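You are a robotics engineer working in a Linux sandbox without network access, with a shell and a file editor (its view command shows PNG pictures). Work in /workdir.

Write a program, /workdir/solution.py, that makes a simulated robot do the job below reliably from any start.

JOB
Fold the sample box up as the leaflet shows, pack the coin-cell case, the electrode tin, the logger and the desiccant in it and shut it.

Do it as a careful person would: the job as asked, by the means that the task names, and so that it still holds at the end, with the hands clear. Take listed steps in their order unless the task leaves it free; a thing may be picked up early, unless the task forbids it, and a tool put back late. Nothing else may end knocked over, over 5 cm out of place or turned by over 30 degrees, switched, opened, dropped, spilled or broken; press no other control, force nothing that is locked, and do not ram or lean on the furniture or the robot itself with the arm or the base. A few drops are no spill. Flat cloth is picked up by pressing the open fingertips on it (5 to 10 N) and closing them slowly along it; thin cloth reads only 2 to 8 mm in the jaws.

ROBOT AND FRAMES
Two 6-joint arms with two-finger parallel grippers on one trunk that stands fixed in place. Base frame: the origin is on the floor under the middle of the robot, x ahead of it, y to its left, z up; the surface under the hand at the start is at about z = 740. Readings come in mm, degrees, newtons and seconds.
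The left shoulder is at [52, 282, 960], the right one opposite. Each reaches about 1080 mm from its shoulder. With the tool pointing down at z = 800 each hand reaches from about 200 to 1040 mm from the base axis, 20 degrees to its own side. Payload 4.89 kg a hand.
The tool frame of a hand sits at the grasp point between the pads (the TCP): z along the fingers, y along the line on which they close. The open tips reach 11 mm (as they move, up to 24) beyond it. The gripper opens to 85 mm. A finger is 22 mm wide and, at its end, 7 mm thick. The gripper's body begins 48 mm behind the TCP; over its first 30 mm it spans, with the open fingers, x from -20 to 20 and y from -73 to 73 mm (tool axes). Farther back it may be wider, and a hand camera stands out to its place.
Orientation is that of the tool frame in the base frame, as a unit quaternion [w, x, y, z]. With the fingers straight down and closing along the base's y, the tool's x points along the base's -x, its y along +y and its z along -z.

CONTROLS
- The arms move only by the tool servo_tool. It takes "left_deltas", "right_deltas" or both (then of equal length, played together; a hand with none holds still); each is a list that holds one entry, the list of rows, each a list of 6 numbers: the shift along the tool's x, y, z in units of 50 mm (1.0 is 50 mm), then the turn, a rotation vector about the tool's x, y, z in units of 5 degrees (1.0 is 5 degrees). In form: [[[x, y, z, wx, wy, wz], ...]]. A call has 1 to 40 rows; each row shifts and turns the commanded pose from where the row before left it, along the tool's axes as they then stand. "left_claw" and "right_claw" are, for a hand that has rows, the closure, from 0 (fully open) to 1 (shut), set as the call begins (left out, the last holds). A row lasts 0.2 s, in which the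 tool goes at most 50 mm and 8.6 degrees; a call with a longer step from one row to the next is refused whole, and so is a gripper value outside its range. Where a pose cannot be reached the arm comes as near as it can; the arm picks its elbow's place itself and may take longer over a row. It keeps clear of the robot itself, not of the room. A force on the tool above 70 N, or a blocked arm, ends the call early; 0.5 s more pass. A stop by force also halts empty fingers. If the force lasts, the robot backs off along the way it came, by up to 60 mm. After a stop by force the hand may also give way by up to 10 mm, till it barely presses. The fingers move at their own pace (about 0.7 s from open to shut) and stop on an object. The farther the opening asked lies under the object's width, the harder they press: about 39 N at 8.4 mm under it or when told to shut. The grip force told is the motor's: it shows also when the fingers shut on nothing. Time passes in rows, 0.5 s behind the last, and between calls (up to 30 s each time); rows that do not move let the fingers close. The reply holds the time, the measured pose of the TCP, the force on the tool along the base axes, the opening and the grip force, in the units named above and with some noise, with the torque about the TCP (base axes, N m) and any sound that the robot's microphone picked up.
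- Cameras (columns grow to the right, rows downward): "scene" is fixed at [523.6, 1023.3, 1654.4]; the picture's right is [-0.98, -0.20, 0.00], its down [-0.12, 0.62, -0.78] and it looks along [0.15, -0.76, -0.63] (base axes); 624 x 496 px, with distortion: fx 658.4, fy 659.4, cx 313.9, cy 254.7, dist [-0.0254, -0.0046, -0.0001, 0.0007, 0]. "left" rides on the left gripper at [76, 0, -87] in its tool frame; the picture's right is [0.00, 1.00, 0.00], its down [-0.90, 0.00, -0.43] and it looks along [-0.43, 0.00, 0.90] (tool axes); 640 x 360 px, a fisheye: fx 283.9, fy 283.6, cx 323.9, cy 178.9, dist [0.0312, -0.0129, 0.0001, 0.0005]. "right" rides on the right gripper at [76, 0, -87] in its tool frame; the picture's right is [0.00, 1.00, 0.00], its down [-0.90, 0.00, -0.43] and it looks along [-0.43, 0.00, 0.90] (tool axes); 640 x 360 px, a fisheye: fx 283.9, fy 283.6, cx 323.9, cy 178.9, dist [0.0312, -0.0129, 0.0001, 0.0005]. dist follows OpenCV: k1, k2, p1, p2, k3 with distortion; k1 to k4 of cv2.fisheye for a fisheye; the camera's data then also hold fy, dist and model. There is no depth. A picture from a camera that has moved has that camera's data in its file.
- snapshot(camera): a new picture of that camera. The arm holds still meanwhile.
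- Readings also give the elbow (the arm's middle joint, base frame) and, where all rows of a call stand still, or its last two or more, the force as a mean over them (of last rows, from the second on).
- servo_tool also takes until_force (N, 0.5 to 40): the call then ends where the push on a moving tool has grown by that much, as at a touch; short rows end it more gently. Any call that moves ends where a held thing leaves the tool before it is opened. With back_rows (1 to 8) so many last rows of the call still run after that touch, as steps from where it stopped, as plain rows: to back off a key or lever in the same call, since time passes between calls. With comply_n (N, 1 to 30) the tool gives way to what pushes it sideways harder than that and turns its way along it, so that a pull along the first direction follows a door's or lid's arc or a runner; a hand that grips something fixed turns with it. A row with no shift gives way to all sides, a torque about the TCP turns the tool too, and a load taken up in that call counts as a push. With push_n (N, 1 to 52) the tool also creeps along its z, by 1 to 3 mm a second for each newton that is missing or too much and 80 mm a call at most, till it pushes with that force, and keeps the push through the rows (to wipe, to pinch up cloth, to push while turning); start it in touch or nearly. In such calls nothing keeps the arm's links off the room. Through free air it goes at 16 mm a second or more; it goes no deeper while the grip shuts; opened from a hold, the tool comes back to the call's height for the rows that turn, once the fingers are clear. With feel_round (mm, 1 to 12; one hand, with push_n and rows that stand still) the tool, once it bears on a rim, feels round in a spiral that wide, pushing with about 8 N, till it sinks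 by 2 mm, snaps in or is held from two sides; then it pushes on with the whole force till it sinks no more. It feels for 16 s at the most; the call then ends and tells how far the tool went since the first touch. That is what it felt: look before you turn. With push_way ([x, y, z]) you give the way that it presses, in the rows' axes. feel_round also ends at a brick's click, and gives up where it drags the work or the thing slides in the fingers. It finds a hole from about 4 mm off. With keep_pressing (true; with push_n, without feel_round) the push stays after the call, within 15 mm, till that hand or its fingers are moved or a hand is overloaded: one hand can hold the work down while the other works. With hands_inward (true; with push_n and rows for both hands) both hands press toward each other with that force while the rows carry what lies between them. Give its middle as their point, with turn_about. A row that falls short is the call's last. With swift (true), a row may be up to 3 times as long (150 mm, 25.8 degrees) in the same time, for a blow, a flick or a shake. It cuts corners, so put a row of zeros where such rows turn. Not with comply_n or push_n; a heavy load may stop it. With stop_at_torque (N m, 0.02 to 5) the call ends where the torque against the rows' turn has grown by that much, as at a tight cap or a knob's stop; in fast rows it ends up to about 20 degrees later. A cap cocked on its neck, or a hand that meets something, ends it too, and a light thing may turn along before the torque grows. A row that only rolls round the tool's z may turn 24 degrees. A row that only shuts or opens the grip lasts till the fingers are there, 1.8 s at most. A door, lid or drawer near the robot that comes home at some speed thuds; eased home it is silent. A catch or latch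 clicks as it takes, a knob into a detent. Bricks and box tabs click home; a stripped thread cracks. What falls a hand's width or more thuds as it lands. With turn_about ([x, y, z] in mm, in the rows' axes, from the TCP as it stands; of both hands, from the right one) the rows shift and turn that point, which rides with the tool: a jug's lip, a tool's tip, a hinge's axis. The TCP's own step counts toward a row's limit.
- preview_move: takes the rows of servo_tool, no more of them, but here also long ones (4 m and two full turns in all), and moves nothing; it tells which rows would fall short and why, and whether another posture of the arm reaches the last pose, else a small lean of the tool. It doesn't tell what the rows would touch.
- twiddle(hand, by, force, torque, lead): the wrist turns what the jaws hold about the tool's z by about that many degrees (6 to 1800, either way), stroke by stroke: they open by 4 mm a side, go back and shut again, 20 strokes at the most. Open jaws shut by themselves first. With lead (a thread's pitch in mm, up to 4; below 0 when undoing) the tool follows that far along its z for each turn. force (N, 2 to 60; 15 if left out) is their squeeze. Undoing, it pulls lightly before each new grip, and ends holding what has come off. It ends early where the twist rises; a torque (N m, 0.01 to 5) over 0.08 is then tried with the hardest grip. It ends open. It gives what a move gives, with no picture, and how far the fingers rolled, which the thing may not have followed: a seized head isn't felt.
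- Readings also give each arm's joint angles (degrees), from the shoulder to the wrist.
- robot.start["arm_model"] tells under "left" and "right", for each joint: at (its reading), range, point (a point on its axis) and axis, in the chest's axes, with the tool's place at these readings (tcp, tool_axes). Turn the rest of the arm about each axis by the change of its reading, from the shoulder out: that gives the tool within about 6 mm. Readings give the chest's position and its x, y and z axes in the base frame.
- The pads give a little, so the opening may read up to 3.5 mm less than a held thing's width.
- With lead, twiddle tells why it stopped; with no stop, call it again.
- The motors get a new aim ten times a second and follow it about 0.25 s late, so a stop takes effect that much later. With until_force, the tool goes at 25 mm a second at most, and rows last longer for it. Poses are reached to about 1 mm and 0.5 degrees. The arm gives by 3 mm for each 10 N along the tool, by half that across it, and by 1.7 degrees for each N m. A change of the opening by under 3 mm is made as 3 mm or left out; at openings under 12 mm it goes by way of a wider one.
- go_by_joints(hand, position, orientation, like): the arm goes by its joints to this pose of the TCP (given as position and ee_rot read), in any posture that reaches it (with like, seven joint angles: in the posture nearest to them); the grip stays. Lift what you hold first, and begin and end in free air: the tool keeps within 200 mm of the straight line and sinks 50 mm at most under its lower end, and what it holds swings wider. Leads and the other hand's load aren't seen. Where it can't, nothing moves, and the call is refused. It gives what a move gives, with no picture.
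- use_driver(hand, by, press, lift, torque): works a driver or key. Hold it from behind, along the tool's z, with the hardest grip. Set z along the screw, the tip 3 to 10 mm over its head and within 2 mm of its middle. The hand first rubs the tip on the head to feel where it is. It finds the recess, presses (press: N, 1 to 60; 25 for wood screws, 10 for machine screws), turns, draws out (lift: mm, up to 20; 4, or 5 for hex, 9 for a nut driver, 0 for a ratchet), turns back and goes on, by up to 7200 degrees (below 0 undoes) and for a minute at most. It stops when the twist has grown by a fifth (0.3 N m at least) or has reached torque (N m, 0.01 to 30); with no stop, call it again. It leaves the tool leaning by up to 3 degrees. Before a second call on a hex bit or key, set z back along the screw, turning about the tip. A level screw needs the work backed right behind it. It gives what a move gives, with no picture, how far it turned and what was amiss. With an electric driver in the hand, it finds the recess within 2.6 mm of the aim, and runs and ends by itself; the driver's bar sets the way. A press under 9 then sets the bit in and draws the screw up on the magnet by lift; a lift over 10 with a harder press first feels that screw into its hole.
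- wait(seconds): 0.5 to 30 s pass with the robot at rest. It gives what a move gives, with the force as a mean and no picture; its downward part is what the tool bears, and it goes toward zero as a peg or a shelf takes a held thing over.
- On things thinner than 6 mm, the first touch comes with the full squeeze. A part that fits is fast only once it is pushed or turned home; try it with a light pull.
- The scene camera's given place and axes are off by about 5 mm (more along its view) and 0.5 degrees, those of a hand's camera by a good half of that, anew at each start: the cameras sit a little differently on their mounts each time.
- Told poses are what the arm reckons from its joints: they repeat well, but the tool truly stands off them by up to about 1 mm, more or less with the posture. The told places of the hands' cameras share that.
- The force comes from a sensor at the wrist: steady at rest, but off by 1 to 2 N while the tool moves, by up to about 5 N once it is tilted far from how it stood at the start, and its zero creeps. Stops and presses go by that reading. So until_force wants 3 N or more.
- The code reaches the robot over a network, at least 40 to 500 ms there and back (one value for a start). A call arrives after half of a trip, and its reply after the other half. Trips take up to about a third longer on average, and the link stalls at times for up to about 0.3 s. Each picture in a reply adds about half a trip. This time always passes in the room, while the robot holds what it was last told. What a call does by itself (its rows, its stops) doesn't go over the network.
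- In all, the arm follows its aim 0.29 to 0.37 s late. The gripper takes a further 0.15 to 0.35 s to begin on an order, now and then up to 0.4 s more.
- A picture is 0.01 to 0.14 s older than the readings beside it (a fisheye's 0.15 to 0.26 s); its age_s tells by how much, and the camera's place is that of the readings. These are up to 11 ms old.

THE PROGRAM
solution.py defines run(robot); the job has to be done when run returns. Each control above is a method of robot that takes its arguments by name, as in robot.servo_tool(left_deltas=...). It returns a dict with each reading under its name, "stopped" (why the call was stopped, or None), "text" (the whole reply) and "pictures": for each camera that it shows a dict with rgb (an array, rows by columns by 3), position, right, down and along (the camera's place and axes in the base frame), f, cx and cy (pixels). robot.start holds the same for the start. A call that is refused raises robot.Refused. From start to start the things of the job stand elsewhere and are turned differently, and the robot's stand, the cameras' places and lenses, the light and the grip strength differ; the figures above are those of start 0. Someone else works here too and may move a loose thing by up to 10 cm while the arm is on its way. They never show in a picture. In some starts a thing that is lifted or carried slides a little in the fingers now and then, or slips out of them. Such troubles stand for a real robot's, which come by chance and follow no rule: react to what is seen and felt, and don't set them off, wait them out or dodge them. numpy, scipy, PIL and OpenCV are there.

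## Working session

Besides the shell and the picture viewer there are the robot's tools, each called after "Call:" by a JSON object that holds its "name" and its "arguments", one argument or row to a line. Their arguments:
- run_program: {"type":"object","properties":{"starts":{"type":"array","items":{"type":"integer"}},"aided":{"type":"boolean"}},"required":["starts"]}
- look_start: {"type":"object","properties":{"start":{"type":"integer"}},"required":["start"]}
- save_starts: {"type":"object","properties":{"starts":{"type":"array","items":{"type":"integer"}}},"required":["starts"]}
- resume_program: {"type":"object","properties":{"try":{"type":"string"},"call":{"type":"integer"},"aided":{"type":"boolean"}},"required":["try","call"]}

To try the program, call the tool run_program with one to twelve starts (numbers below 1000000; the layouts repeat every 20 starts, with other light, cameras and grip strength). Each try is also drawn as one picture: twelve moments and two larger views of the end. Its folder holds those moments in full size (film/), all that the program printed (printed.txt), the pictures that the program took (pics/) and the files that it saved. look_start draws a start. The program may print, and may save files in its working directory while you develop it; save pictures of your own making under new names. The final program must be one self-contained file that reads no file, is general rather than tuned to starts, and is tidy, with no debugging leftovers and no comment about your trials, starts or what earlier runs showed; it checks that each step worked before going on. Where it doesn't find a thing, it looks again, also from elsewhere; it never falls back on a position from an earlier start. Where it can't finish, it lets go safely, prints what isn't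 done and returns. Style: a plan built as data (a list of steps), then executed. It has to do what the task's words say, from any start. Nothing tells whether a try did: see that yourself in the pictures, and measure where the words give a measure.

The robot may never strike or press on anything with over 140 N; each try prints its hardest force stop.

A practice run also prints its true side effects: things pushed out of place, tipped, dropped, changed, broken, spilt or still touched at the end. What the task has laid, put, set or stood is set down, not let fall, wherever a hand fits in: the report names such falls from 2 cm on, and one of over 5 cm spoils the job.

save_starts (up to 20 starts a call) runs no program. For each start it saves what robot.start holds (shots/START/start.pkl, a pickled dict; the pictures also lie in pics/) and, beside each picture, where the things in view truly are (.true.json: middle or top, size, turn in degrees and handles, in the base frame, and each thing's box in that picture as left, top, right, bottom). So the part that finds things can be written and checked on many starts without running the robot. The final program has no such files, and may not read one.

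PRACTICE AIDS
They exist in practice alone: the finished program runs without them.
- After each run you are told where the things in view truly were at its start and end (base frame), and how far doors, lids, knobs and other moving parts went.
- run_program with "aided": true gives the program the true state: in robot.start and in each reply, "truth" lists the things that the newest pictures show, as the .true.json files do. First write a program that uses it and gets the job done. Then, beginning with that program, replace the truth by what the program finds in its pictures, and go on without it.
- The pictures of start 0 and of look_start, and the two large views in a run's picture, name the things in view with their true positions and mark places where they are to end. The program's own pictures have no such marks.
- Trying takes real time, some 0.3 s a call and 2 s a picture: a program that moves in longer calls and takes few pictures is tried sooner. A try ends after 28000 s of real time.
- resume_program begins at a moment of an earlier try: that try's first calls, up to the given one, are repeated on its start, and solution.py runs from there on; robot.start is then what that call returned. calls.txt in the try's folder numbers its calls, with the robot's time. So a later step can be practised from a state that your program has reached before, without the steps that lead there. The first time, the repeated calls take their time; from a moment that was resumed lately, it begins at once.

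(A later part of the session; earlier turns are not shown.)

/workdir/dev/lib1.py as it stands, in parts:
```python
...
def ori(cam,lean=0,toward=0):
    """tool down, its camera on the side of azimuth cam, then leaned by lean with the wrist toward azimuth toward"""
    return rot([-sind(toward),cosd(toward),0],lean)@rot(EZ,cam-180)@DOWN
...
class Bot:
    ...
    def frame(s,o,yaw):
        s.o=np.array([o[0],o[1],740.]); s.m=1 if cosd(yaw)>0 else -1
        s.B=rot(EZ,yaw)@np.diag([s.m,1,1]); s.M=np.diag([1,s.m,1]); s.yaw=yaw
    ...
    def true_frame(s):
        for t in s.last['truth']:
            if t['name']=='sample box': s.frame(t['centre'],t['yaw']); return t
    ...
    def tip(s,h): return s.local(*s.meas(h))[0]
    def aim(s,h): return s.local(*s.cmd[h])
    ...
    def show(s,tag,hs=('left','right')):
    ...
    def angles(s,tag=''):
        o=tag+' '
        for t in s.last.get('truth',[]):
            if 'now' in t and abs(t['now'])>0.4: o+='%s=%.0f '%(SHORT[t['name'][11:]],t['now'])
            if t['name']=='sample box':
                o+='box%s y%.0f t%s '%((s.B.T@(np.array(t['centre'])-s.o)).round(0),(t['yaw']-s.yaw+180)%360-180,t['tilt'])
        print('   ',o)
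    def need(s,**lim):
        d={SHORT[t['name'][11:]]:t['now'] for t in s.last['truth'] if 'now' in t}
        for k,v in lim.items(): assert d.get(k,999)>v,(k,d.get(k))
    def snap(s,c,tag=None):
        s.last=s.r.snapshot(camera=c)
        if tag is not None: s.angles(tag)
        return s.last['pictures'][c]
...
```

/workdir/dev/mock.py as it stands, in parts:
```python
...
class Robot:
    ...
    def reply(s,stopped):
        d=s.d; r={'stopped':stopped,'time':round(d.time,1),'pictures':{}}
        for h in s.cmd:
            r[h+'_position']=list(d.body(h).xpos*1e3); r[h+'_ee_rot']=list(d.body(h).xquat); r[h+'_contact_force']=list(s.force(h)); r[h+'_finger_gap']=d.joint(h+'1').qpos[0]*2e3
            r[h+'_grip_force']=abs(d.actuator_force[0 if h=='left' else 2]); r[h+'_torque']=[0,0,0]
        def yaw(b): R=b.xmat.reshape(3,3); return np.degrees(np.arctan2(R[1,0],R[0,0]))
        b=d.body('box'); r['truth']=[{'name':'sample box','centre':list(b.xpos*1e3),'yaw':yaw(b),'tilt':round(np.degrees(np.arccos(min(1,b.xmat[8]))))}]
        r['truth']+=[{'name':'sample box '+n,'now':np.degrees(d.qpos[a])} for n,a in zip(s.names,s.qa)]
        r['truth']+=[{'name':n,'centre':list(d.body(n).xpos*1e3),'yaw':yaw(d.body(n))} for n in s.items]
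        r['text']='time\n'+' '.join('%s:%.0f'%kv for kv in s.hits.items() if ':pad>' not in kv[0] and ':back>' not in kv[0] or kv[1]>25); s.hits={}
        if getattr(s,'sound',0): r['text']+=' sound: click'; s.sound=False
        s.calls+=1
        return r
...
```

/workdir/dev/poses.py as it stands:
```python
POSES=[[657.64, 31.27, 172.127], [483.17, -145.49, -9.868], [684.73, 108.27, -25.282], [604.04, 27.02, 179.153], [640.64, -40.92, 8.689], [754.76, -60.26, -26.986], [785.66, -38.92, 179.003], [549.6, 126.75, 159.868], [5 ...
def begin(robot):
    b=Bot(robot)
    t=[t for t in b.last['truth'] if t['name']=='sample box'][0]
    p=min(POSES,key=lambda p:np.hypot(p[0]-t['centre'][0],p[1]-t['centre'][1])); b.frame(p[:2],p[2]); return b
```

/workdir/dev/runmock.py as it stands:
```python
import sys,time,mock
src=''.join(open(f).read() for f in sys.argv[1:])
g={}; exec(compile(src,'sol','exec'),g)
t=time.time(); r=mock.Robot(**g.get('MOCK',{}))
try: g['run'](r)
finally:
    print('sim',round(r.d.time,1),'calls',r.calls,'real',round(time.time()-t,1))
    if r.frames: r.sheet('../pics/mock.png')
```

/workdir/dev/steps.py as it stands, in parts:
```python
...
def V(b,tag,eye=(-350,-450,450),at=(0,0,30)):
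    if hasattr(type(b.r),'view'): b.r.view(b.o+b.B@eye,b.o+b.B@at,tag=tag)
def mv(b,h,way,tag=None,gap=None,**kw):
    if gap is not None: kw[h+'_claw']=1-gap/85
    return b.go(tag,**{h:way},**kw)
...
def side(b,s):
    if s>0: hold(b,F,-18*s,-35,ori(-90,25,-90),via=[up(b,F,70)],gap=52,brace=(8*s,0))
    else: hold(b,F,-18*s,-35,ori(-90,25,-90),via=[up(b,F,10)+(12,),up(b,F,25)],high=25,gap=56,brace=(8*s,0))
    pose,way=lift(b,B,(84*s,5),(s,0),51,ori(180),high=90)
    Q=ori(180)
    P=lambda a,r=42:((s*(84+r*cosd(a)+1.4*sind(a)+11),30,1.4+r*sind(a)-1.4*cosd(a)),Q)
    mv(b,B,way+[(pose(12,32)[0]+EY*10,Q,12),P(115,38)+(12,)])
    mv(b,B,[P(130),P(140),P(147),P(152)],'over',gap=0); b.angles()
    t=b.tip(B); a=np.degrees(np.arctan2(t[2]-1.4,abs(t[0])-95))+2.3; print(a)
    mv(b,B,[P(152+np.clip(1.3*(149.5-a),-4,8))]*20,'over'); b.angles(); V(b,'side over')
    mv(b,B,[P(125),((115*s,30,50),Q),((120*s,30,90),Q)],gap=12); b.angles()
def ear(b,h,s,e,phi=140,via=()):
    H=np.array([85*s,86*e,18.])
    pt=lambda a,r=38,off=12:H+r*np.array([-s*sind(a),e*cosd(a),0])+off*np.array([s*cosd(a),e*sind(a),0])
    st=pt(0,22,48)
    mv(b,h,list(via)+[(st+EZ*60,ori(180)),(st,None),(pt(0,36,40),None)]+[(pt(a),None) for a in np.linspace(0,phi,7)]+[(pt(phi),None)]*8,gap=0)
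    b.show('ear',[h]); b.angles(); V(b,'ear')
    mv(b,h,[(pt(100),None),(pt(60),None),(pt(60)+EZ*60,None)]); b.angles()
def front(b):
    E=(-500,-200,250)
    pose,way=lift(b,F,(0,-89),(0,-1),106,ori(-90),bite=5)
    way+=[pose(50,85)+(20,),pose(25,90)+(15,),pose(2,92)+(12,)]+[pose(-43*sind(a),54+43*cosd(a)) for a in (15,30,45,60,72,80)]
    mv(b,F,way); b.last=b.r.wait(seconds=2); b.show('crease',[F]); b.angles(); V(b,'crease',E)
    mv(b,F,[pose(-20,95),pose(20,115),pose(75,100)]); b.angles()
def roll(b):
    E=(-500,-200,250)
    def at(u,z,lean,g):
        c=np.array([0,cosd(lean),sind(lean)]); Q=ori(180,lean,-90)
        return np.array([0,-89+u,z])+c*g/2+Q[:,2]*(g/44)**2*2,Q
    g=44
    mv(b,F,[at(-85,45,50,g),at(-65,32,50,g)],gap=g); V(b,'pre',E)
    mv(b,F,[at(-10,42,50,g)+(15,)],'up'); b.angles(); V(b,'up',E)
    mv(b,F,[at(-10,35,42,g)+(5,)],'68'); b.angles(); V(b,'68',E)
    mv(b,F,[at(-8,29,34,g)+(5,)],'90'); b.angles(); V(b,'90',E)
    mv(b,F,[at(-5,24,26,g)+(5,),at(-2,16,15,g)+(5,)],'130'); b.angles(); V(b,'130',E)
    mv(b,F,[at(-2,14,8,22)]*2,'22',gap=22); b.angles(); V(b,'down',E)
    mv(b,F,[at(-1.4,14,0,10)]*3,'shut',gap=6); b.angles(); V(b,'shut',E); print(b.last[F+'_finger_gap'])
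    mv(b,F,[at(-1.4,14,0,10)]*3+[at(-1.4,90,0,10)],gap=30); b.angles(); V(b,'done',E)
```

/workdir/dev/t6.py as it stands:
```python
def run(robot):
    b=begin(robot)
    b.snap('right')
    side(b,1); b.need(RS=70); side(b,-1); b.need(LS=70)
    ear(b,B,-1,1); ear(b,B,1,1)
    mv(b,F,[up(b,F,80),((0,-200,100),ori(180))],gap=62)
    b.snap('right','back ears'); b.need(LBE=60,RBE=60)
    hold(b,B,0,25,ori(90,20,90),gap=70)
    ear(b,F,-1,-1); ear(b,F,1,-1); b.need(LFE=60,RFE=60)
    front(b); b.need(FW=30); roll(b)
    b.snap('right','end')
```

Call:
{"name": "run_program", "arguments": {
  "starts": [12],
  "aided": true
}}

```text
start 12: the program ran to its end; ended at 108 s after 38 calls; force stops 0; side effects: sample box is still touched; picture: runs/022_start12/film.png
truly, at the start (base frame, mm): sample box middle [535.0, -12.0, 741.0], turned -1.0 degrees; coin-cell case middle [697.0, -307.0, 748.0], turned 79.0 degrees; sample box inside top [535.0, -10.0, 743.0], turned -1.0 degrees; electrode tin middle [610.0, -288.0, 749.0], turned 47.0 degrees; logger middle [853.0, 273.0, 748.0], turned 90.0 degrees; desiccant middle [751.0, 183.0, 748.0], turned 65.0 degrees; sample box right front ear middle [644.0, -128.0, 741.0], turned to -0.0 degrees (shut 90.0, open 0.0); sample box right lid wing middle [637.0, 215.0, 741.0], turned to 0.0 degrees (shut 90.0, open 0.0); sample box inner wall middle [534.0, -184.0, 741.0], turned to -0.0 degrees (shut 90.0, open 0.0); sample box lid middle [537.0, 213.0, 741.0], turned to 0.0 degrees (shut 90.0, open 0.0); sample box right back ear middle [646.0, 102.0, 741.0], turned to 0.0 degrees (shut 90.0, open 0.0); sample box wall top middle [534.0, -155.0, 741.0], turned to -0.0 degrees (shut 90.0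, open 0.0); sample box back wall middle [536.0, 103.0, 741.0], turned to -0.0 degrees (shut 90.0, open 0.0); sample box lid flap middle [538.0, 318.0, 741.0], turned to 0.0 degrees (shut 90.0, open 0.0); sample box front wall middle [534.0, -126.0, 741.0], turned to -0.0 degrees (shut 90.0, open 0.0); sample box left lid wing middle [438.0, 217.0, 741.0], turned to 0.0 degrees (shut 90.0, open 0.0)
truly, at the end (base frame, mm): sample box middle [539.0, -15.0, 741.0], turned -1.0 degrees; coin-cell case middle [697.0, -307.0, 748.0], turned 79.0 degrees; sample box inside top [539.0, -13.0, 743.0], turned -1.0 degrees; electrode tin middle [610.0, -288.0, 749.0], turned 47.0 degrees; logger middle [853.0, 273.0, 748.0], turned 90.0 degrees; desiccant middle [751.0, 183.0, 748.0], turned 65.0 degrees; sample box inner wall middle [537.0, -119.0, 804.0], turned to 65.9 degrees (shut 90.0, open 0.0); sample box left back ear middle [483.0, 77.0, 769.0], turned to 79.0 degrees (shut 90.0, open 0.0); sample box back wall middle [541.0, 100.0, 742.0], turned to 0.3 degrees (shut 90.0, open 0.0); sample box wall top middle [537.0, -138.0, 784.0], turned to 22.4 degrees (shut 90.0, open 0.0); sample box right back ear middle [598.0, 77.0, 768.0], turned to 75.6 degrees (shut 90.0, open 0.0); sample box left side middle [454.0, -13.0, 767.0], turned to 86.6 degrees (shut 90.0, open 0.0); sample box front wall middle [537.0, -120.0, 761.0], turned to 50.5 degrees (shut 90.0, open 0.0); sample box right side middle [624.0, -16.0, 767.0], turned to 87.1 degrees (shut 90.0, open 0.0); sample box left front ear middle [481.0, -102.0, 769.0], turned to 84.4 degrees (shut 90.0, open 0.0); sample box right front ear middle [594.0, -104.0, 768.0], turned to 84.8 degrees (shut 90.0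, open 0.0)
truly, parts that move: sample box right front ear turns from 90 (shut) to 0 (open) degrees: -0 at the start, -47.3 to 141.9 on the way, 84.8 at the end; sample box right lid wing turns from 90 (shut) to 0 (open) degrees: 0 at the start, 0 to 0 on the way, 0 at the end; sample box inner wall turns from 90 (shut) to 0 (open) degrees: -0 at the start, -0 to 113.2 on the way, 65.9 at the end; sample box lid turns from 90 (shut) to 0 (open) degrees: 0 at the start, 0 to 0 on the way, 0 at the end; sample box right back ear turns from 90 (shut) to 0 (open) degrees: 0 at the start, -47.3 to 139.8 on the way, 75.6 at the end; sample box wall top turns from 90 (shut) to 0 (open) degrees: -0 at the start, -0 to 42.2 on the way, 22.4 at the end; sample box back wall turns from 90 (shut) to 0 (open) degrees: -0 at the start, -0 to 0.3 on the way, 0.3 at the end; sample box lid flap turns from 90 (shut) to 0 (open) degrees: 0 at the start, 0 to 0 on the way, 0 at the end
-20 RBE=-21 
ear |l [-51.   64.9  17.9] F[-0.3  1.1  0.2] 
     box[ 2. -0.  1.] y-1 t0 LBE=146 LS=84 RS=87 RFE=-21 LFE=-20 RBE=-20 
     box[ 2. -0.  1.] y-1 t0 LBE=79 RS=87 RFE=-21 LS=82 LFE=-20 
ear |l [51.6 64.3 18.3] F[-0.8 -0.1  1.3] 
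     box[ 2. -0.  1.] y-1 t0 RBE=140 RS=85 RFE=-21 LS=82 LBE=79 LFE=-20 
     box[ 2. -0.  1.] y-1 t0 RBE=76 RS=83 RFE=-21 LS=82 LFE=-20 LBE=79 
    back ears box[ 1. -0.  1.] y-1 t0 RBE=76 LBE=79 RS=83 RFE=-21 
press |l [ 1.6 25.2 -2. ] e[ 1.6  0.2 12. ] a0.4 F[-3.4  1.8 30.2] 
ear |r [-52.  -64.7  18.9] F[1.1 0.6 0.3] 
     box[ 2. -0.  1.] y-1 t0 LFE=144 LS=84 LBE=79 RBE=76 RS=83 RFE=-21 
     box[ 2. -0.  1.] y-1 t0 LFE=78 LBE=79 RBE=76 LS=82 RS=83 RFE=-20 
ear |r [ 51.4 -64.1  18.4] F[-0.6 -0.6 -0.2] 
     box[ 2. -0.  1.] y-1 t0 RFE=142 RS=85 LBE=79 RBE=76 LS=82 LFE=78 
     box[ 2. -0.  1.] y-1 t0 RFE=77 LBE=79 RBE=76 LS=82 RS=83 LFE=78 
bite |r [   2.1 -208.9   -0.2] e[ 1.  -6.   2.8] a1.1 F[  0.2 -17.5  10.7] 
   edge 1.0
crease |r [  0.1 -56.8  62.1] F[ 0.7 -2.2  2.2] 
     box[2. 2. 1.] y-1 t0 IW=49 WT=35 FW=91 LBE=79 LFE=97 RFE=97 RBE=76 LS=80 RS=80 
     box[2. 2. 1.] y-1 t0 IW=24 LBE=79 RBE=76 LS=80 WT=17 RS=80 FW=49 LFE=79 RFE=79 
up |r [ -0.4 -83.5  57.6] F[ 0.2 -1.5  0.2] 
     box[2. 2. 1.] y-1 t0 WT=21 IW=27 FW=89 LFE=90 RFE=90 LBE=79 RBE=76 LS=79 RS=79 
68 |r [ -0.2 -81.5  48.8] F[ 0.4 -0.9  4.2] 
     box[2. 2. 1.] y-1 t0 WT=34 IW=42 FW=86 LFE=89 RFE=89 LBE=79 RBE=76 LS=79 RS=79 
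90 |r [  0.1 -77.3  42.4] e[0.1 0.3 2.8] a0.7 F[0.3 0.5 8.1] 
     box[2. 2. 1.] y-1 t0 WT=34 IW=57 FW=91 LFE=96 RFE=96 LBE=79 RBE=76 LS=80 RS=80 
130 |r [  0.7 -66.8  31.6] e[ 0.7  2.4 11.9] a0.4 F[-6.6  5.  28.5] 
     box[2. 1. 1.] y-1 t0 IW=95 WT=21 FW=89 LFE=89 RFE=89 LBE=79 RBE=76 LS=81 RS=81 
22 |r [  1.5 -71.2  26.2] e[ 1.5  8.8 11.2] a1.3 F[-2.1 23.6 24.2] 
     box[ 2. -1.  1.] y-1 t0 IW=105 WT=24 FW=89 LFE=89 RFE=89 LBE=79 RBE=76 LS=83 RS=83 
(let go) |l [ 1.7 22.4 -0. ] e[-0.7  1.1  1.8] a0.0 F[-1.7  2.9  4.7] |r [  1.7 -75.9  24.5] e[-0.9 -0.2  1.7] a0.0 F[-2.5 -0.6  4.4] stopped in row 3 (right hand): the held thing left the tool; the commanded pose is now the measured one
shut |r [  1.8 -79.4  24.6] e[ 1.8  6.  10.7] a0.8 F[ 3.2 15.7 19.5] 
     box[ 3. -4.  1.] y-1 t0 WT=42 IW=113 FW=89 LFE=90 RFE=90 LBE=79 RBE=76 LS=86 RS=86 
37.6
     box[ 3. -2.  1.] y-1 t0 IW=66 LBE=79 WT=22 RBE=76 LS=87 FW=50 RS=87 LFE=84 RFE=85 
    end box[ 3. -2.  1.] y-1 t0 IW=66 LBE=79 WT=22 RBE=76 LS=87 FW=50 RS=87 LFE=84 RFE=85
```

```bash
cd /workdir/dev; head -22 ../runs/022_start12/printed.txt | cut -c1-120; python3 - <<'E'
s=open('steps.py').read()
s=s.replace("P(147),P(152)]","P(147),P(155)]").replace("P(152+np.clip(1.3*(149.5-a),-4,8))]*20","P(155+np.clip(1.1*(154-a),-4,8))]*22")
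a=s.index("def ear(b"); e=s.index("def front(b")
s=s[:a]+'''def ear(b,h,s,e,xf=68,dwell=14):
    Q=ori(180); P=lambda x,y,z=14:((x*s,y*e,z),Q)
    mv(b,h,[P(136,106,75),P(136,106,14)+(30,),P(122,124),P(98,128),P(72,124),P(52,106),P(46,80),P(48,62),P(xf-11,60)+(6,)]+[P(xf-11,60)]*dwell,'ear',gap=0); b.angles(); V(b,'ear')
    mv(b,h,[P(44,66),P(42,100),P(45,115,45),P(60,115,75)],gap=10); b.angles()
def nudge(b,h,s):
    Q=ori(180); P=lambda x,z:((x*s,-55,z),Q)
    mv(b,h,[P(118,80),P(118,36),P(95,36)+(8,),P(95,36),P(95,36),P(112,36)+(8,),P(112,80)],gap=14); b.angles('nudged')
'''+s[e:]
open('steps.py','w').write(s)
s=open('t6.py').read()
s=s.replace("ear(b,B,-1,1); ear(b,B,1,1)","ear(b,B,-1,1,60,6); ear(b,B,1,1,60,6)").replace("ear(b,F,-1,-1); ear(b,F,1,-1); b.need(LFE=60,RFE=60)","ear(b,F,-1,-1); nudge(b,F,-1); ear(b,F,1,-1); nudge(b,F,1); b.need(LFE=60,RFE=60)")
open('t6.py','w').write(s)
E
cat lib1.py steps.py poses.py t6.py > ../solution.py; python3 runmock.py lib1.py steps.py poses.py t6.py | cut -c1-150 | sed -n '17,42p'
```

```text
press |r [-17.  -34.5   3.8] e[ 1.   0.5 17.8] a0.9 F[-6.3  0.  43.5] 
bite |l [147.1   7.1   0. ] e[7.2 1.  3. ] a1.4 F[20.3  0.3  1.7] 
   edge -0.8
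over |l [61.7 29.  27.2] e[ 3.1 -1.   4.8] a0.7 F[ 6.2 -1.4  8.8] 
     box[-1.  1.  1.] y0 t0 RS=144 RBE=-21 RFE=-21 
144.53270626218472
over |l [58.5 29.1 23. ] e[ 2.  -0.9  4.9] a0.8 F[ 6.4 -3.2  8.1] 
     box[-1.  1.  1.] y0 t0 RS=152 RBE=-47 RFE=-47 
     box[0. 1. 1.] y0 t0 RS=87 RBE=-21 RFE=-21 
press |r [ 19.6 -35.3   2.6] e[ 1.6 -0.3 16.6] a0.6 F[-5.8 -0.3 41.3] 
bite |l [-146.4    3.9   -3.6] e[-6.5 -0.1 -0.6] a0.9 F[-18.3  -0.5   3.4] 
   edge -1.5
over |l [-61.9  29.5  25.8] e[-3.3 -0.5  3.4] a0.2 F[-11.8  -0.3  11.6] 
     box[2. 1. 1.] y-1 t0 LS=144 RS=87 LBE=-18 RFE=-21 LFE=-18 RBE=-21 
145.90524925270168
over |l [-59.   29.5  21.4] e[-2.  -0.5  2.1] a0.1 F[-8.3 -2.1  7.6] 
     box[2. 1. 1.] y-1 t0 LS=151 LBE=-46 RS=87 RFE=-21 LFE=-46 RBE=-21 
     box[2. 1. 1.] y-1 t0 RS=87 LS=86 RFE=-21 LBE=-20 LFE=-20 RBE=-21 
ear |l [-51.   64.9  17.9] F[-0.3  1.1  0.2] 
     box[ 2. -0.  1.] y-1 t0 LBE=146 LS=84 RS=87 RFE=-21 LFE=-20 RBE=-20 
     box[ 2. -0.  1.] y-1 t0 LBE=79 RS=87 RFE=-21 LS=82 LFE=-20 
ear |l [51.6 64.3 18.3] F[-0.8 -0.1  1.3] 
     box[ 0. -0.  1.] y0 t0 RS=90 LS=152 LBE=-15 LFE=-14 
     box[ 0. -0.  1.] y0 t0 RS=90 LS=90 
ear |l [-48.6  60.3  14.1] F[ 0.8  1.1 -0. ]  r:pad>box:26
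     box[-0. -0.  1.] y0 t0 RS=90 LS=85 LBE=145 FW=1 
     box[-0. -0.  1.] y0 t0 RS=90 LS=90 LBE=80 
ear |l [48.7 60.4 14. ] F[-0.8  1.4 -0. ]  r:pad>box:26 r:kn>right side:2
     box[-0. -1.  1.] y0 t0 RS=86 LS=90 RBE=145 LBE=80 FW=1 
     box[-0. -1.  1.] y0 t0 RS=90 LS=90 RBE=81 LBE=80 
    back ears box[-0. -1.  1.] y0 t0 RS=90 LS=90 RBE=81 LBE=80 
press |l [ 0.1 23.8 -1. ] e[ 0.1 -1.2 13. ] a0.0 F[ 0.2 -3.6 35.7]  
ear |r [-56.5 -60.1  14.1] F[ 1.4 -0.2  0.4]  
     box[-0. -1.  1.] y0 t0 RS=90 LS=84 RBE=81 LBE=80 LFE=155 
     box[-0. -1.  1.] y0 t0 RS=90 LS=90 RBE=81 LBE=80 LFE=89 
    nudged box[ 0. -0.  1.] y0 t0 RS=90 LS=90 RBE=81 LBE=80 LFE=89 BW=0 LID=-0 
ear |r [ 56.6 -60.3  14. ] F[-1.4 -0.4  0.6]  
     box[0. 1. 1.] y0 t0 RS=84 LS=90 RBE=81 LBE=80 RFE=152 LFE=89 
     box[0. 1. 1.] y0 t0 RS=90 LS=90 RBE=81 LBE=80 RFE=88 LFE=89 
    nudged box[0. 1. 1.] y0 t0 RS=90 LS=90 RBE=81 LBE=80 RFE=88 LFE=89 BW=0 LID=-0 
bite |r [   1.1 -205.8   -0.7] e[ 0.  -2.9  2.3] a0.0 F[ 0.1 -7.9  6.3]  
   edge -2.1
crease |r [ -0.1 -58.1  63.2] e[-0.1 -0.5  1.7] a0.0 F[ 2.2 -2.3  4.3]  
     box[0. 1. 1.] y0 t0 RS=90 LS=90 RBE=81 LBE=80 RFE=90 LFE=90 FW=91 WT=67 IW=11 
     box[0. 1. 1.] y0 t0 RS=90 LS=90 RBE=81 LBE=80 RFE=88 LFE=89 FW=49 WT=34 IW=1 
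up |r [  0.  -83.8  58.9] F[ 1.4 -1.3  3.3]  
     box[0. 2. 1.] y0 t0 RS=90 LS=90 RBE=81 LBE=80 RFE=89 LFE=89 FW=78 WT=54 IW=7 
68 |r [ -0.1 -81.4  50.5] e[-0.1 -0.1  2.2] a0.0 F[ 2.4 -0.4  5.8]  
```

```bash
cd /workdir/dev; sed -i 's/P=lambda x,y,z=14:/P=lambda x,y,z=17:/; s/P(136,106,14)/P(136,106,17)/' steps.py; cat lib1.py steps.py poses.py t6.py > ../solution.py
```

```text
(no output)
```

Call:
{"name": "run_program", "arguments": {
  "starts": [12],
  "aided": true
}}

```text
start 12: the program ran to its end; ended at 115 s after 39 calls; force stops 0; side effects: sample box is still touched; picture: runs/023_start12/film.png
truly, at the start (base frame, mm): sample box middle [535.0, -12.0, 741.0], turned -1.0 degrees; coin-cell case middle [697.0, -307.0, 748.0], turned 79.0 degrees; sample box inside top [535.0, -10.0, 743.0], turned -1.0 degrees; electrode tin middle [610.0, -288.0, 749.0], turned 47.0 degrees; logger middle [853.0, 273.0, 748.0], turned 90.0 degrees; desiccant middle [751.0, 183.0, 748.0], turned 65.0 degrees; sample box right front ear middle [644.0, -128.0, 741.0], turned to -0.0 degrees (shut 90.0, open 0.0); sample box right lid wing middle [637.0, 215.0, 741.0], turned to 0.0 degrees (shut 90.0, open 0.0); sample box inner wall middle [534.0, -184.0, 741.0], turned to -0.0 degrees (shut 90.0, open 0.0); sample box lid middle [537.0, 213.0, 741.0], turned to 0.0 degrees (shut 90.0, open 0.0); sample box right back ear middle [646.0, 102.0, 741.0], turned to 0.0 degrees (shut 90.0, open 0.0); sample box wall top middle [534.0, -155.0, 741.0], turned to -0.0 degrees (shut 90.0, open 0.0); sample box back wall middle [536.0, 103.0, 741.0], turned to -0.0 degrees (shut 90.0, open 0.0); sample box lid flap middle [538.0, 318.0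, 741.0], turned to 0.0 degrees (shut 90.0, open 0.0); sample box front wall middle [534.0, -126.0, 741.0], turned to -0.0 degrees (shut 90.0, open 0.0); sample box left lid wing middle [438.0, 217.0, 741.0], turned to 0.0 degrees (shut 90.0, open 0.0)
truly, at the end (base frame, mm): sample box middle [537.0, -15.0, 741.0], turned -1.0 degrees; coin-cell case middle [697.0, -307.0, 748.0], turned 79.0 degrees; sample box inside top [538.0, -13.0, 743.0], turned -1.0 degrees; electrode tin middle [610.0, -288.0, 749.0], turned 47.0 degrees; logger middle [853.0, 273.0, 748.0], turned 90.0 degrees; desiccant middle [751.0, 183.0, 748.0], turned 65.0 degrees; sample box inner wall middle [535.0, -114.0, 804.0], turned to 35.7 degrees (shut 90.0, open 0.0); sample box left back ear middle [484.0, 76.0, 767.0], turned to 82.4 degrees (shut 90.0, open 0.0); sample box wall top middle [534.0, -134.0, 785.0], turned to 54.4 degrees (shut 90.0, open 0.0); sample box back wall middle [540.0, 100.0, 742.0], turned to 0.3 degrees (shut 90.0, open 0.0); sample box right back ear middle [596.0, 77.0, 767.0], turned to 74.3 degrees (shut 90.0, open 0.0); sample box left side middle [454.0, -12.0, 767.0], turned to 90.0 degrees (shut 90.0, open 0.0); sample box right side middle [621.0, -17.0, 767.0], turned to 90.0 degrees (shut 90.0, open 0.0); sample box front wall middle [535.0, -120.0, 762.0], turned to 51.4 degrees (shut 90.0, open 0.0); sample box left front ear middle [481.0, -100.0, 767.0], turned to 87.3 degrees (shut 90.0, open 0.0); sample box right front ear middle [590.0, -103.0, 767.0], turned to 87.3 degrees (shut 90.0, open 0.0)
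truly, parts that move: sample box right front ear turns from 90 (shut) to 0 (open) degrees: -0 at the start, -68.1 to 153.9 on the way, 87.3 at the end; sample box right lid wing turns from 90 (shut) to 0 (open) degrees: 0 at the start, 0 to 0.1 on the way, 0.1 at the end; sample box inner wall turns from 90 (shut) to 0 (open) degrees: -0 at the start, -0 to 64.3 on the way, 35.7 at the end; sample box lid turns from 90 (shut) to 0 (open) degrees: 0 at the start, -0.3 to 0 on the way, -0.3 at the end; sample box right back ear turns from 90 (shut) to 0 (open) degrees: 0 at the start, -68 to 138.4 on the way, 74.3 at the end; sample box wall top turns from 90 (shut) to 0 (open) degrees: -0 at the start, -0 to 98.2 on the way, 54.4 at the end; sample box back wall turns from 90 (shut) to 0 (open) degrees: -0 at the start, -0 to 0.3 on the way, 0.3 at the end; sample box lid flap turns from 90 (shut) to 0 (open) degrees: 0 at the start, 0 to 0 on the way, 0 at the end
LBE=-70 RS=90 LFE=-70 RFE=-35 RBE=-35 
     box[ 2. -0.  1.] y-1 t0 RS=90 LS=90 RFE=-35 LBE=-36 LFE=-36 RBE=-35 
ear |l [-49.4  60.4  16.4] F[ 0.6 -0.3  0.4] 
     box[ 4. -2.  1.] y-2 t0 LBE=149 LS=86 RS=90 RFE=-35 LFE=-36 RBE=-34 
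     box[ 4. -2.  1.] y-2 t0 LBE=82 RS=90 RFE=-35 LS=85 LFE=-36 
ear |l [48.6 60.1 16.9] F[-0.5 -0.   0.9] 
     box[ 3. -2.  1.] y-1 t0 RBE=138 RS=88 LBE=82 LS=85 RFE=-34 LFE=-36 
     box[ 3. -2.  1.] y-1 t0 RBE=74 RS=86 LS=85 RFE=-34 LFE=-36 LBE=82 
    back ears box[ 2. -2.  2.] y-1 t0 RBE=74 LBE=82 RS=86 RFE=-34 
press |l [ 1.3 24.7 -1.7] e[ 1.3 -0.3 12.3] a0.4 F[-4.4  0.3 30.9] 
ear |r [-56.7 -60.5  17.1] F[ 0.9 -0.1 -0.4] 
     box[ 2. -2.  1.] y-1 t0 LFE=154 LS=84 LBE=82 RBE=74 RS=86 RFE=-34 
     box[ 2. -2.  1.] y-1 t0 LFE=87 LBE=82 RBE=74 LS=84 RS=86 RFE=-34 
    nudged box[ 2. -2.  1.] y-1 t0 LBE=82 RBE=74 LS=91 RS=86 LFE=87 RFE=-34 
ear |r [ 56.7 -60.2  17.1] F[-0.4 -0.4 -0.9] 
     box[ 2. -2.  1.] y-1 t0 RFE=154 RS=85 LBE=82 RBE=74 LS=91 LFE=87 
     box[ 2. -2.  1.] y-1 t0 RFE=87 LBE=82 RBE=74 LS=91 RS=85 LFE=87 
    nudged box[ 2. -2.  1.] y-1 t0 LBE=82 RBE=74 LS=91 RS=91 RFE=87 LFE=87 
bite |r [   1.3 -210.1   -0.2] e[ 0.3 -7.3  2.8] a0.9 F[  0.1 -21.2  10.4] 
   edge 2.3
crease |r [ -0.5 -57.2  62.4] F[ 1.6 -0.7  2.5] 
     box[2. 1. 1.] y-2 t0 IW=12 WT=68 FW=90 LBE=82 RBE=74 LFE=90 RFE=90 LS=90 RS=90 
     box[2. 1. 1.] y-2 t0 IW=1 LBE=82 RBE=74 LS=90 RS=90 WT=35 FW=49 LFE=87 RFE=87 
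up |r [  0.4 -83.4  58.1] F[ 0.5 -1.   0.2] 
     box[2. 1. 1.] y-2 t0 WT=40 IW=2 FW=89 RFE=90 LFE=90 LBE=82 RBE=74 LS=90 RS=89 
68 |r [  0.4 -81.6  49.4] F[-0.7  0.2  4.5] 
     box[2. 1. 1.] y-2 t0 WT=59 IW=6 FW=88 RFE=90 LFE=90 LBE=82 RBE=74 LS=90 RS=89 
90 |r [  0.3 -78.4  41.9] e[ 0.3 -0.7  2.3] a0.4 F[ 0.3 -1.8  4.5] 
     box[2. 1. 1.] y-2 t0 WT=77 FW=90 IW=8 LFE=90 RFE=90 LBE=82 RBE=74 LS=90 RS=89 
130 |r [  0.3 -68.9  21.7] e[0.3 0.3 2. ] a0.4 F[0.5 0.9 4.1] 
     box[2. 1. 1.] y-2 t0 WT=98 IW=25 FW=90 LFE=90 RFE=90 LBE=82 RBE=74 LS=90 RS=90 
22 |r [  0.  -79.1  16.3] e[0.  0.9 1.3] a0.1 F[-0.5  3.2  2. ] 
     box[2. 1. 1.] y-2 t0 WT=97 FW=89 IW=63 LFE=90 RFE=90 LBE=82 RBE=74 LS=90 RS=90 
shut |r [  0.2 -80.6  17.4] e[0.2 4.8 3.5] a1.4 F[-1.3 12.6  5. ] 
     box[2. 0. 1.] y-1 t0 WT=96 IW=64 FW=89 LFE=90 RFE=90 LBE=82 RBE=74 LS=90 RS=90 
21.9
     box[ 2. -1.  1.] y-1 t0 IW=36 LBE=82 WT=54 RBE=74 LS=90 RS=90 FW=51 LFE=87 RFE=87 
    end box[ 2. -1.  1.] y-1 t0 IW=36 LBE=82 WT=54 RBE=74 LS=90 RS=90 FW=51 LFE=87 RFE=87
```

```bash
cd /workdir/dev; tail -12 ../runs/023_start12/calls.txt | tr '\n' ';'; grep edge ../runs/023_start12/printed.txt
cat > t7.py <<'E'
def run(robot):
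    b=Bot(robot); b.frame([535.34,-11.9],-0.487); b.snap('right'); b.true_frame(); b.angles(); b.show('start')
    b.pinned[B]=b.aim(B)
    Q=ori(180)
    def rep(): b.angles('gap %.1f grip %.1f'%(b.last[F+'_finger_gap'],b.last[F+'_grip_force']))
    y=b.tip(F)[1]
    mv(b,F,[((0,y,14),Q)]*5,'pinch',gap=0); rep(); b.snap('right')
    for z in (18,23,28):
        y=b.tip(F)[1]; mv(b,F,[((0,y-1,z),Q)]*2,'lift'); rep()
    b.snap('right')
    for z in (18,10,4):
        y=b.tip(F)[1]; mv(b,F,[((0,y,z),Q)]*2,'down'); rep()
    b.snap('right')
    mv(b,F,[((0,y,14),Q)]*3,'open',gap=45); rep()
E
cat lib1.py steps.py t7.py > ../solution.py
```

```text
28 94.2 s servo_tool;29 96.8 s wait;30 99.2 s servo_tool;31 102.6 s servo_tool;32 104.2 s servo_tool;33 105.3 s servo_tool;34 106.5 s servo_tool;35 108.2 s servo_tool;36 110.0 s servo_tool;37 112.1 s servo_tool;38 115.1 s servo_tool;39 115.2 s snapshot;   edge -0.9
   edge -1.1
   edge 2.3
```

Call:
{"name": "resume_program", "arguments": {
  "try": "023_start12",
  "call": 36,
  "aided": true
}}

```text
start 12: the program crashed; ended at 110 s after 1 calls; force stops 0; side effects: sample box is still touched; sample box front is still touched; sample box inner is still touched; picture: runs/024_start12/film.png
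truly, at the start (base frame, mm): sample box middle [535.0, -12.0, 741.0], turned -1.0 degrees; coin-cell case middle [697.0, -307.0, 748.0], turned 79.0 degrees; sample box inside top [535.0, -10.0, 743.0], turned -1.0 degrees; electrode tin middle [610.0, -288.0, 749.0], turned 47.0 degrees; logger middle [853.0, 273.0, 748.0], turned 90.0 degrees; desiccant middle [751.0, 183.0, 748.0], turned 65.0 degrees; sample box right front ear middle [644.0, -128.0, 741.0], turned to -0.0 degrees (shut 90.0, open 0.0); sample box right lid wing middle [637.0, 215.0, 741.0], turned to 0.0 degrees (shut 90.0, open 0.0); sample box inner wall middle [534.0, -184.0, 741.0], turned to -0.0 degrees (shut 90.0, open 0.0); sample box lid middle [537.0, 213.0, 741.0], turned to 0.0 degrees (shut 90.0, open 0.0); sample box right back ear middle [646.0, 102.0, 741.0], turned to 0.0 degrees (shut 90.0, open 0.0); sample box wall top middle [534.0, -155.0, 741.0], turned to -0.0 degrees (shut 90.0, open 0.0); sample box back wall middle [536.0, 103.0, 741.0], turned to -0.0 degrees (shut 90.0, open 0.0); sample box lid flap middle [538.0, 318.0, 741.0], turned to 0.0 degrees (shut 90.0, open 0.0); sample box front wall middle [534.0, -126.0, 741.0], turned to -0.0 degrees (shut 90.0, open 0.0); sample box left lid wing middle [438.0, 217.0, 741.0], turned to 0.0 degrees (shut 90.0, open 0.0)
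truly, at the end (base frame, mm): sample box middle [537.0, -13.0, 741.0], turned -2.0 degrees; coin-cell case middle [697.0, -307.0, 748.0], turned 79.0 degrees; sample box inside top [537.0, -12.0, 743.0], turned -2.0 degrees; electrode tin middle [610.0, -288.0, 749.0], turned 47.0 degrees; logger middle [853.0, 273.0, 748.0], turned 90.0 degrees; desiccant middle [751.0, 183.0, 748.0], turned 65.0 degrees; sample box wall top middle [535.0, -100.0, 792.0], turned to 96.7 degrees (shut 90.0, open 0.0); sample box front wall middle [535.0, -103.0, 767.0], turned to 88.8 degrees (shut 90.0, open 0.0); sample box inner wall middle [535.0, -87.0, 768.0], turned to 62.8 degrees (shut 90.0, open 0.0); sample box left front ear middle [480.0, -98.0, 767.0], turned to 89.5 degrees (shut 90.0, open 0.0); sample box right front ear middle [590.0, -101.0, 767.0], turned to 89.5 degrees (shut 90.0, open 0.0); sample box left back ear middle [484.0, 78.0, 767.0], turned to 82.4 degrees (shut 90.0, open 0.0); sample box back wall middle [540.0, 101.0, 741.0], turned to 0.2 degrees (shut 90.0, open 0.0); sample box right back ear middle [596.0, 79.0, 767.0], turned to 74.3 degrees (shut 90.0, open 0.0); sample box left side middle [453.0, -11.0, 767.0], turned to 90.0 degrees (shut 90.0, open 0.0); sample box right side middle [621.0, -16.0, 767.0], turned to 90.0 degrees (shut 90.0, open 0.0)
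truly, parts that move: sample box right front ear turns from 90 (shut) to 0 (open) degrees: -0 at the start, -68.1 to 153.9 on the way, 89.5 at the end; sample box right lid wing turns from 90 (shut) to 0 (open) degrees: 0 at the start, 0 to 0.1 on the way, 0.1 at the end; sample box inner wall turns from 90 (shut) to 0 (open) degrees: -0 at the start, -0 to 62.8 on the way, 62.8 at the end; sample box lid turns from 90 (shut) to 0 (open) degrees: 0 at the start, -0.3 to 0 on the way, -0.3 at the end; sample box right back ear turns from 90 (shut) to 0 (open) degrees: 0 at the start, -68 to 138.4 on the way, 74.3 at the end; sample box wall top turns from 90 (shut) to 0 (open) degrees: -0 at the start, -0 to 98.2 on the way, 96.7 at the end; sample box back wall turns from 90 (shut) to 0 (open) degrees: -0 at the start, -0 to 0.3 on the way, 0.2 at the end; sample box lid flap turns from 90 (shut) to 0 (open) degrees: 0 at the start, 0 to 0 on the way, 0 at the end
     box[0. 0. 1.] y0 t0 WT=97 FW=89 IW=63 LFE=90 RFE=90 LBE=82 RBE=74 LS=90 RS=90 
Traceback (most recent call last):
  File "solution.py", line 169, in run
    b=Bot(robot); b.frame([535.34,-11.9],-0.487); b.snap('right'); b.true_frame(); b.angles(); b.show('start')
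                                                                                               ~~~~~~^^^^^^^^^
  File "solution.py", line 84, in show
    e=s.tip(h)-s.aim(h)[0]; a=np.degrees(np.linalg.norm(Rot.from_matrix(s.meas(h)[1].T@s.cmd[h][1]).as_rotvec()))
      ~~~~~^^^
  File "solution.py", line 45, in tip
    def tip(s,h): return s.local(*s.meas(h))[0]
                                  ~~~~~~^^^
  File "solution.py", line 40, in meas
    return np.array(s.last[h+'_position'],float), quat_mat(s.last[h+'_ee_rot'])
                    ~~~~~~^^^^^^^^^^^^^^^
KeyError: 'left_position'
```

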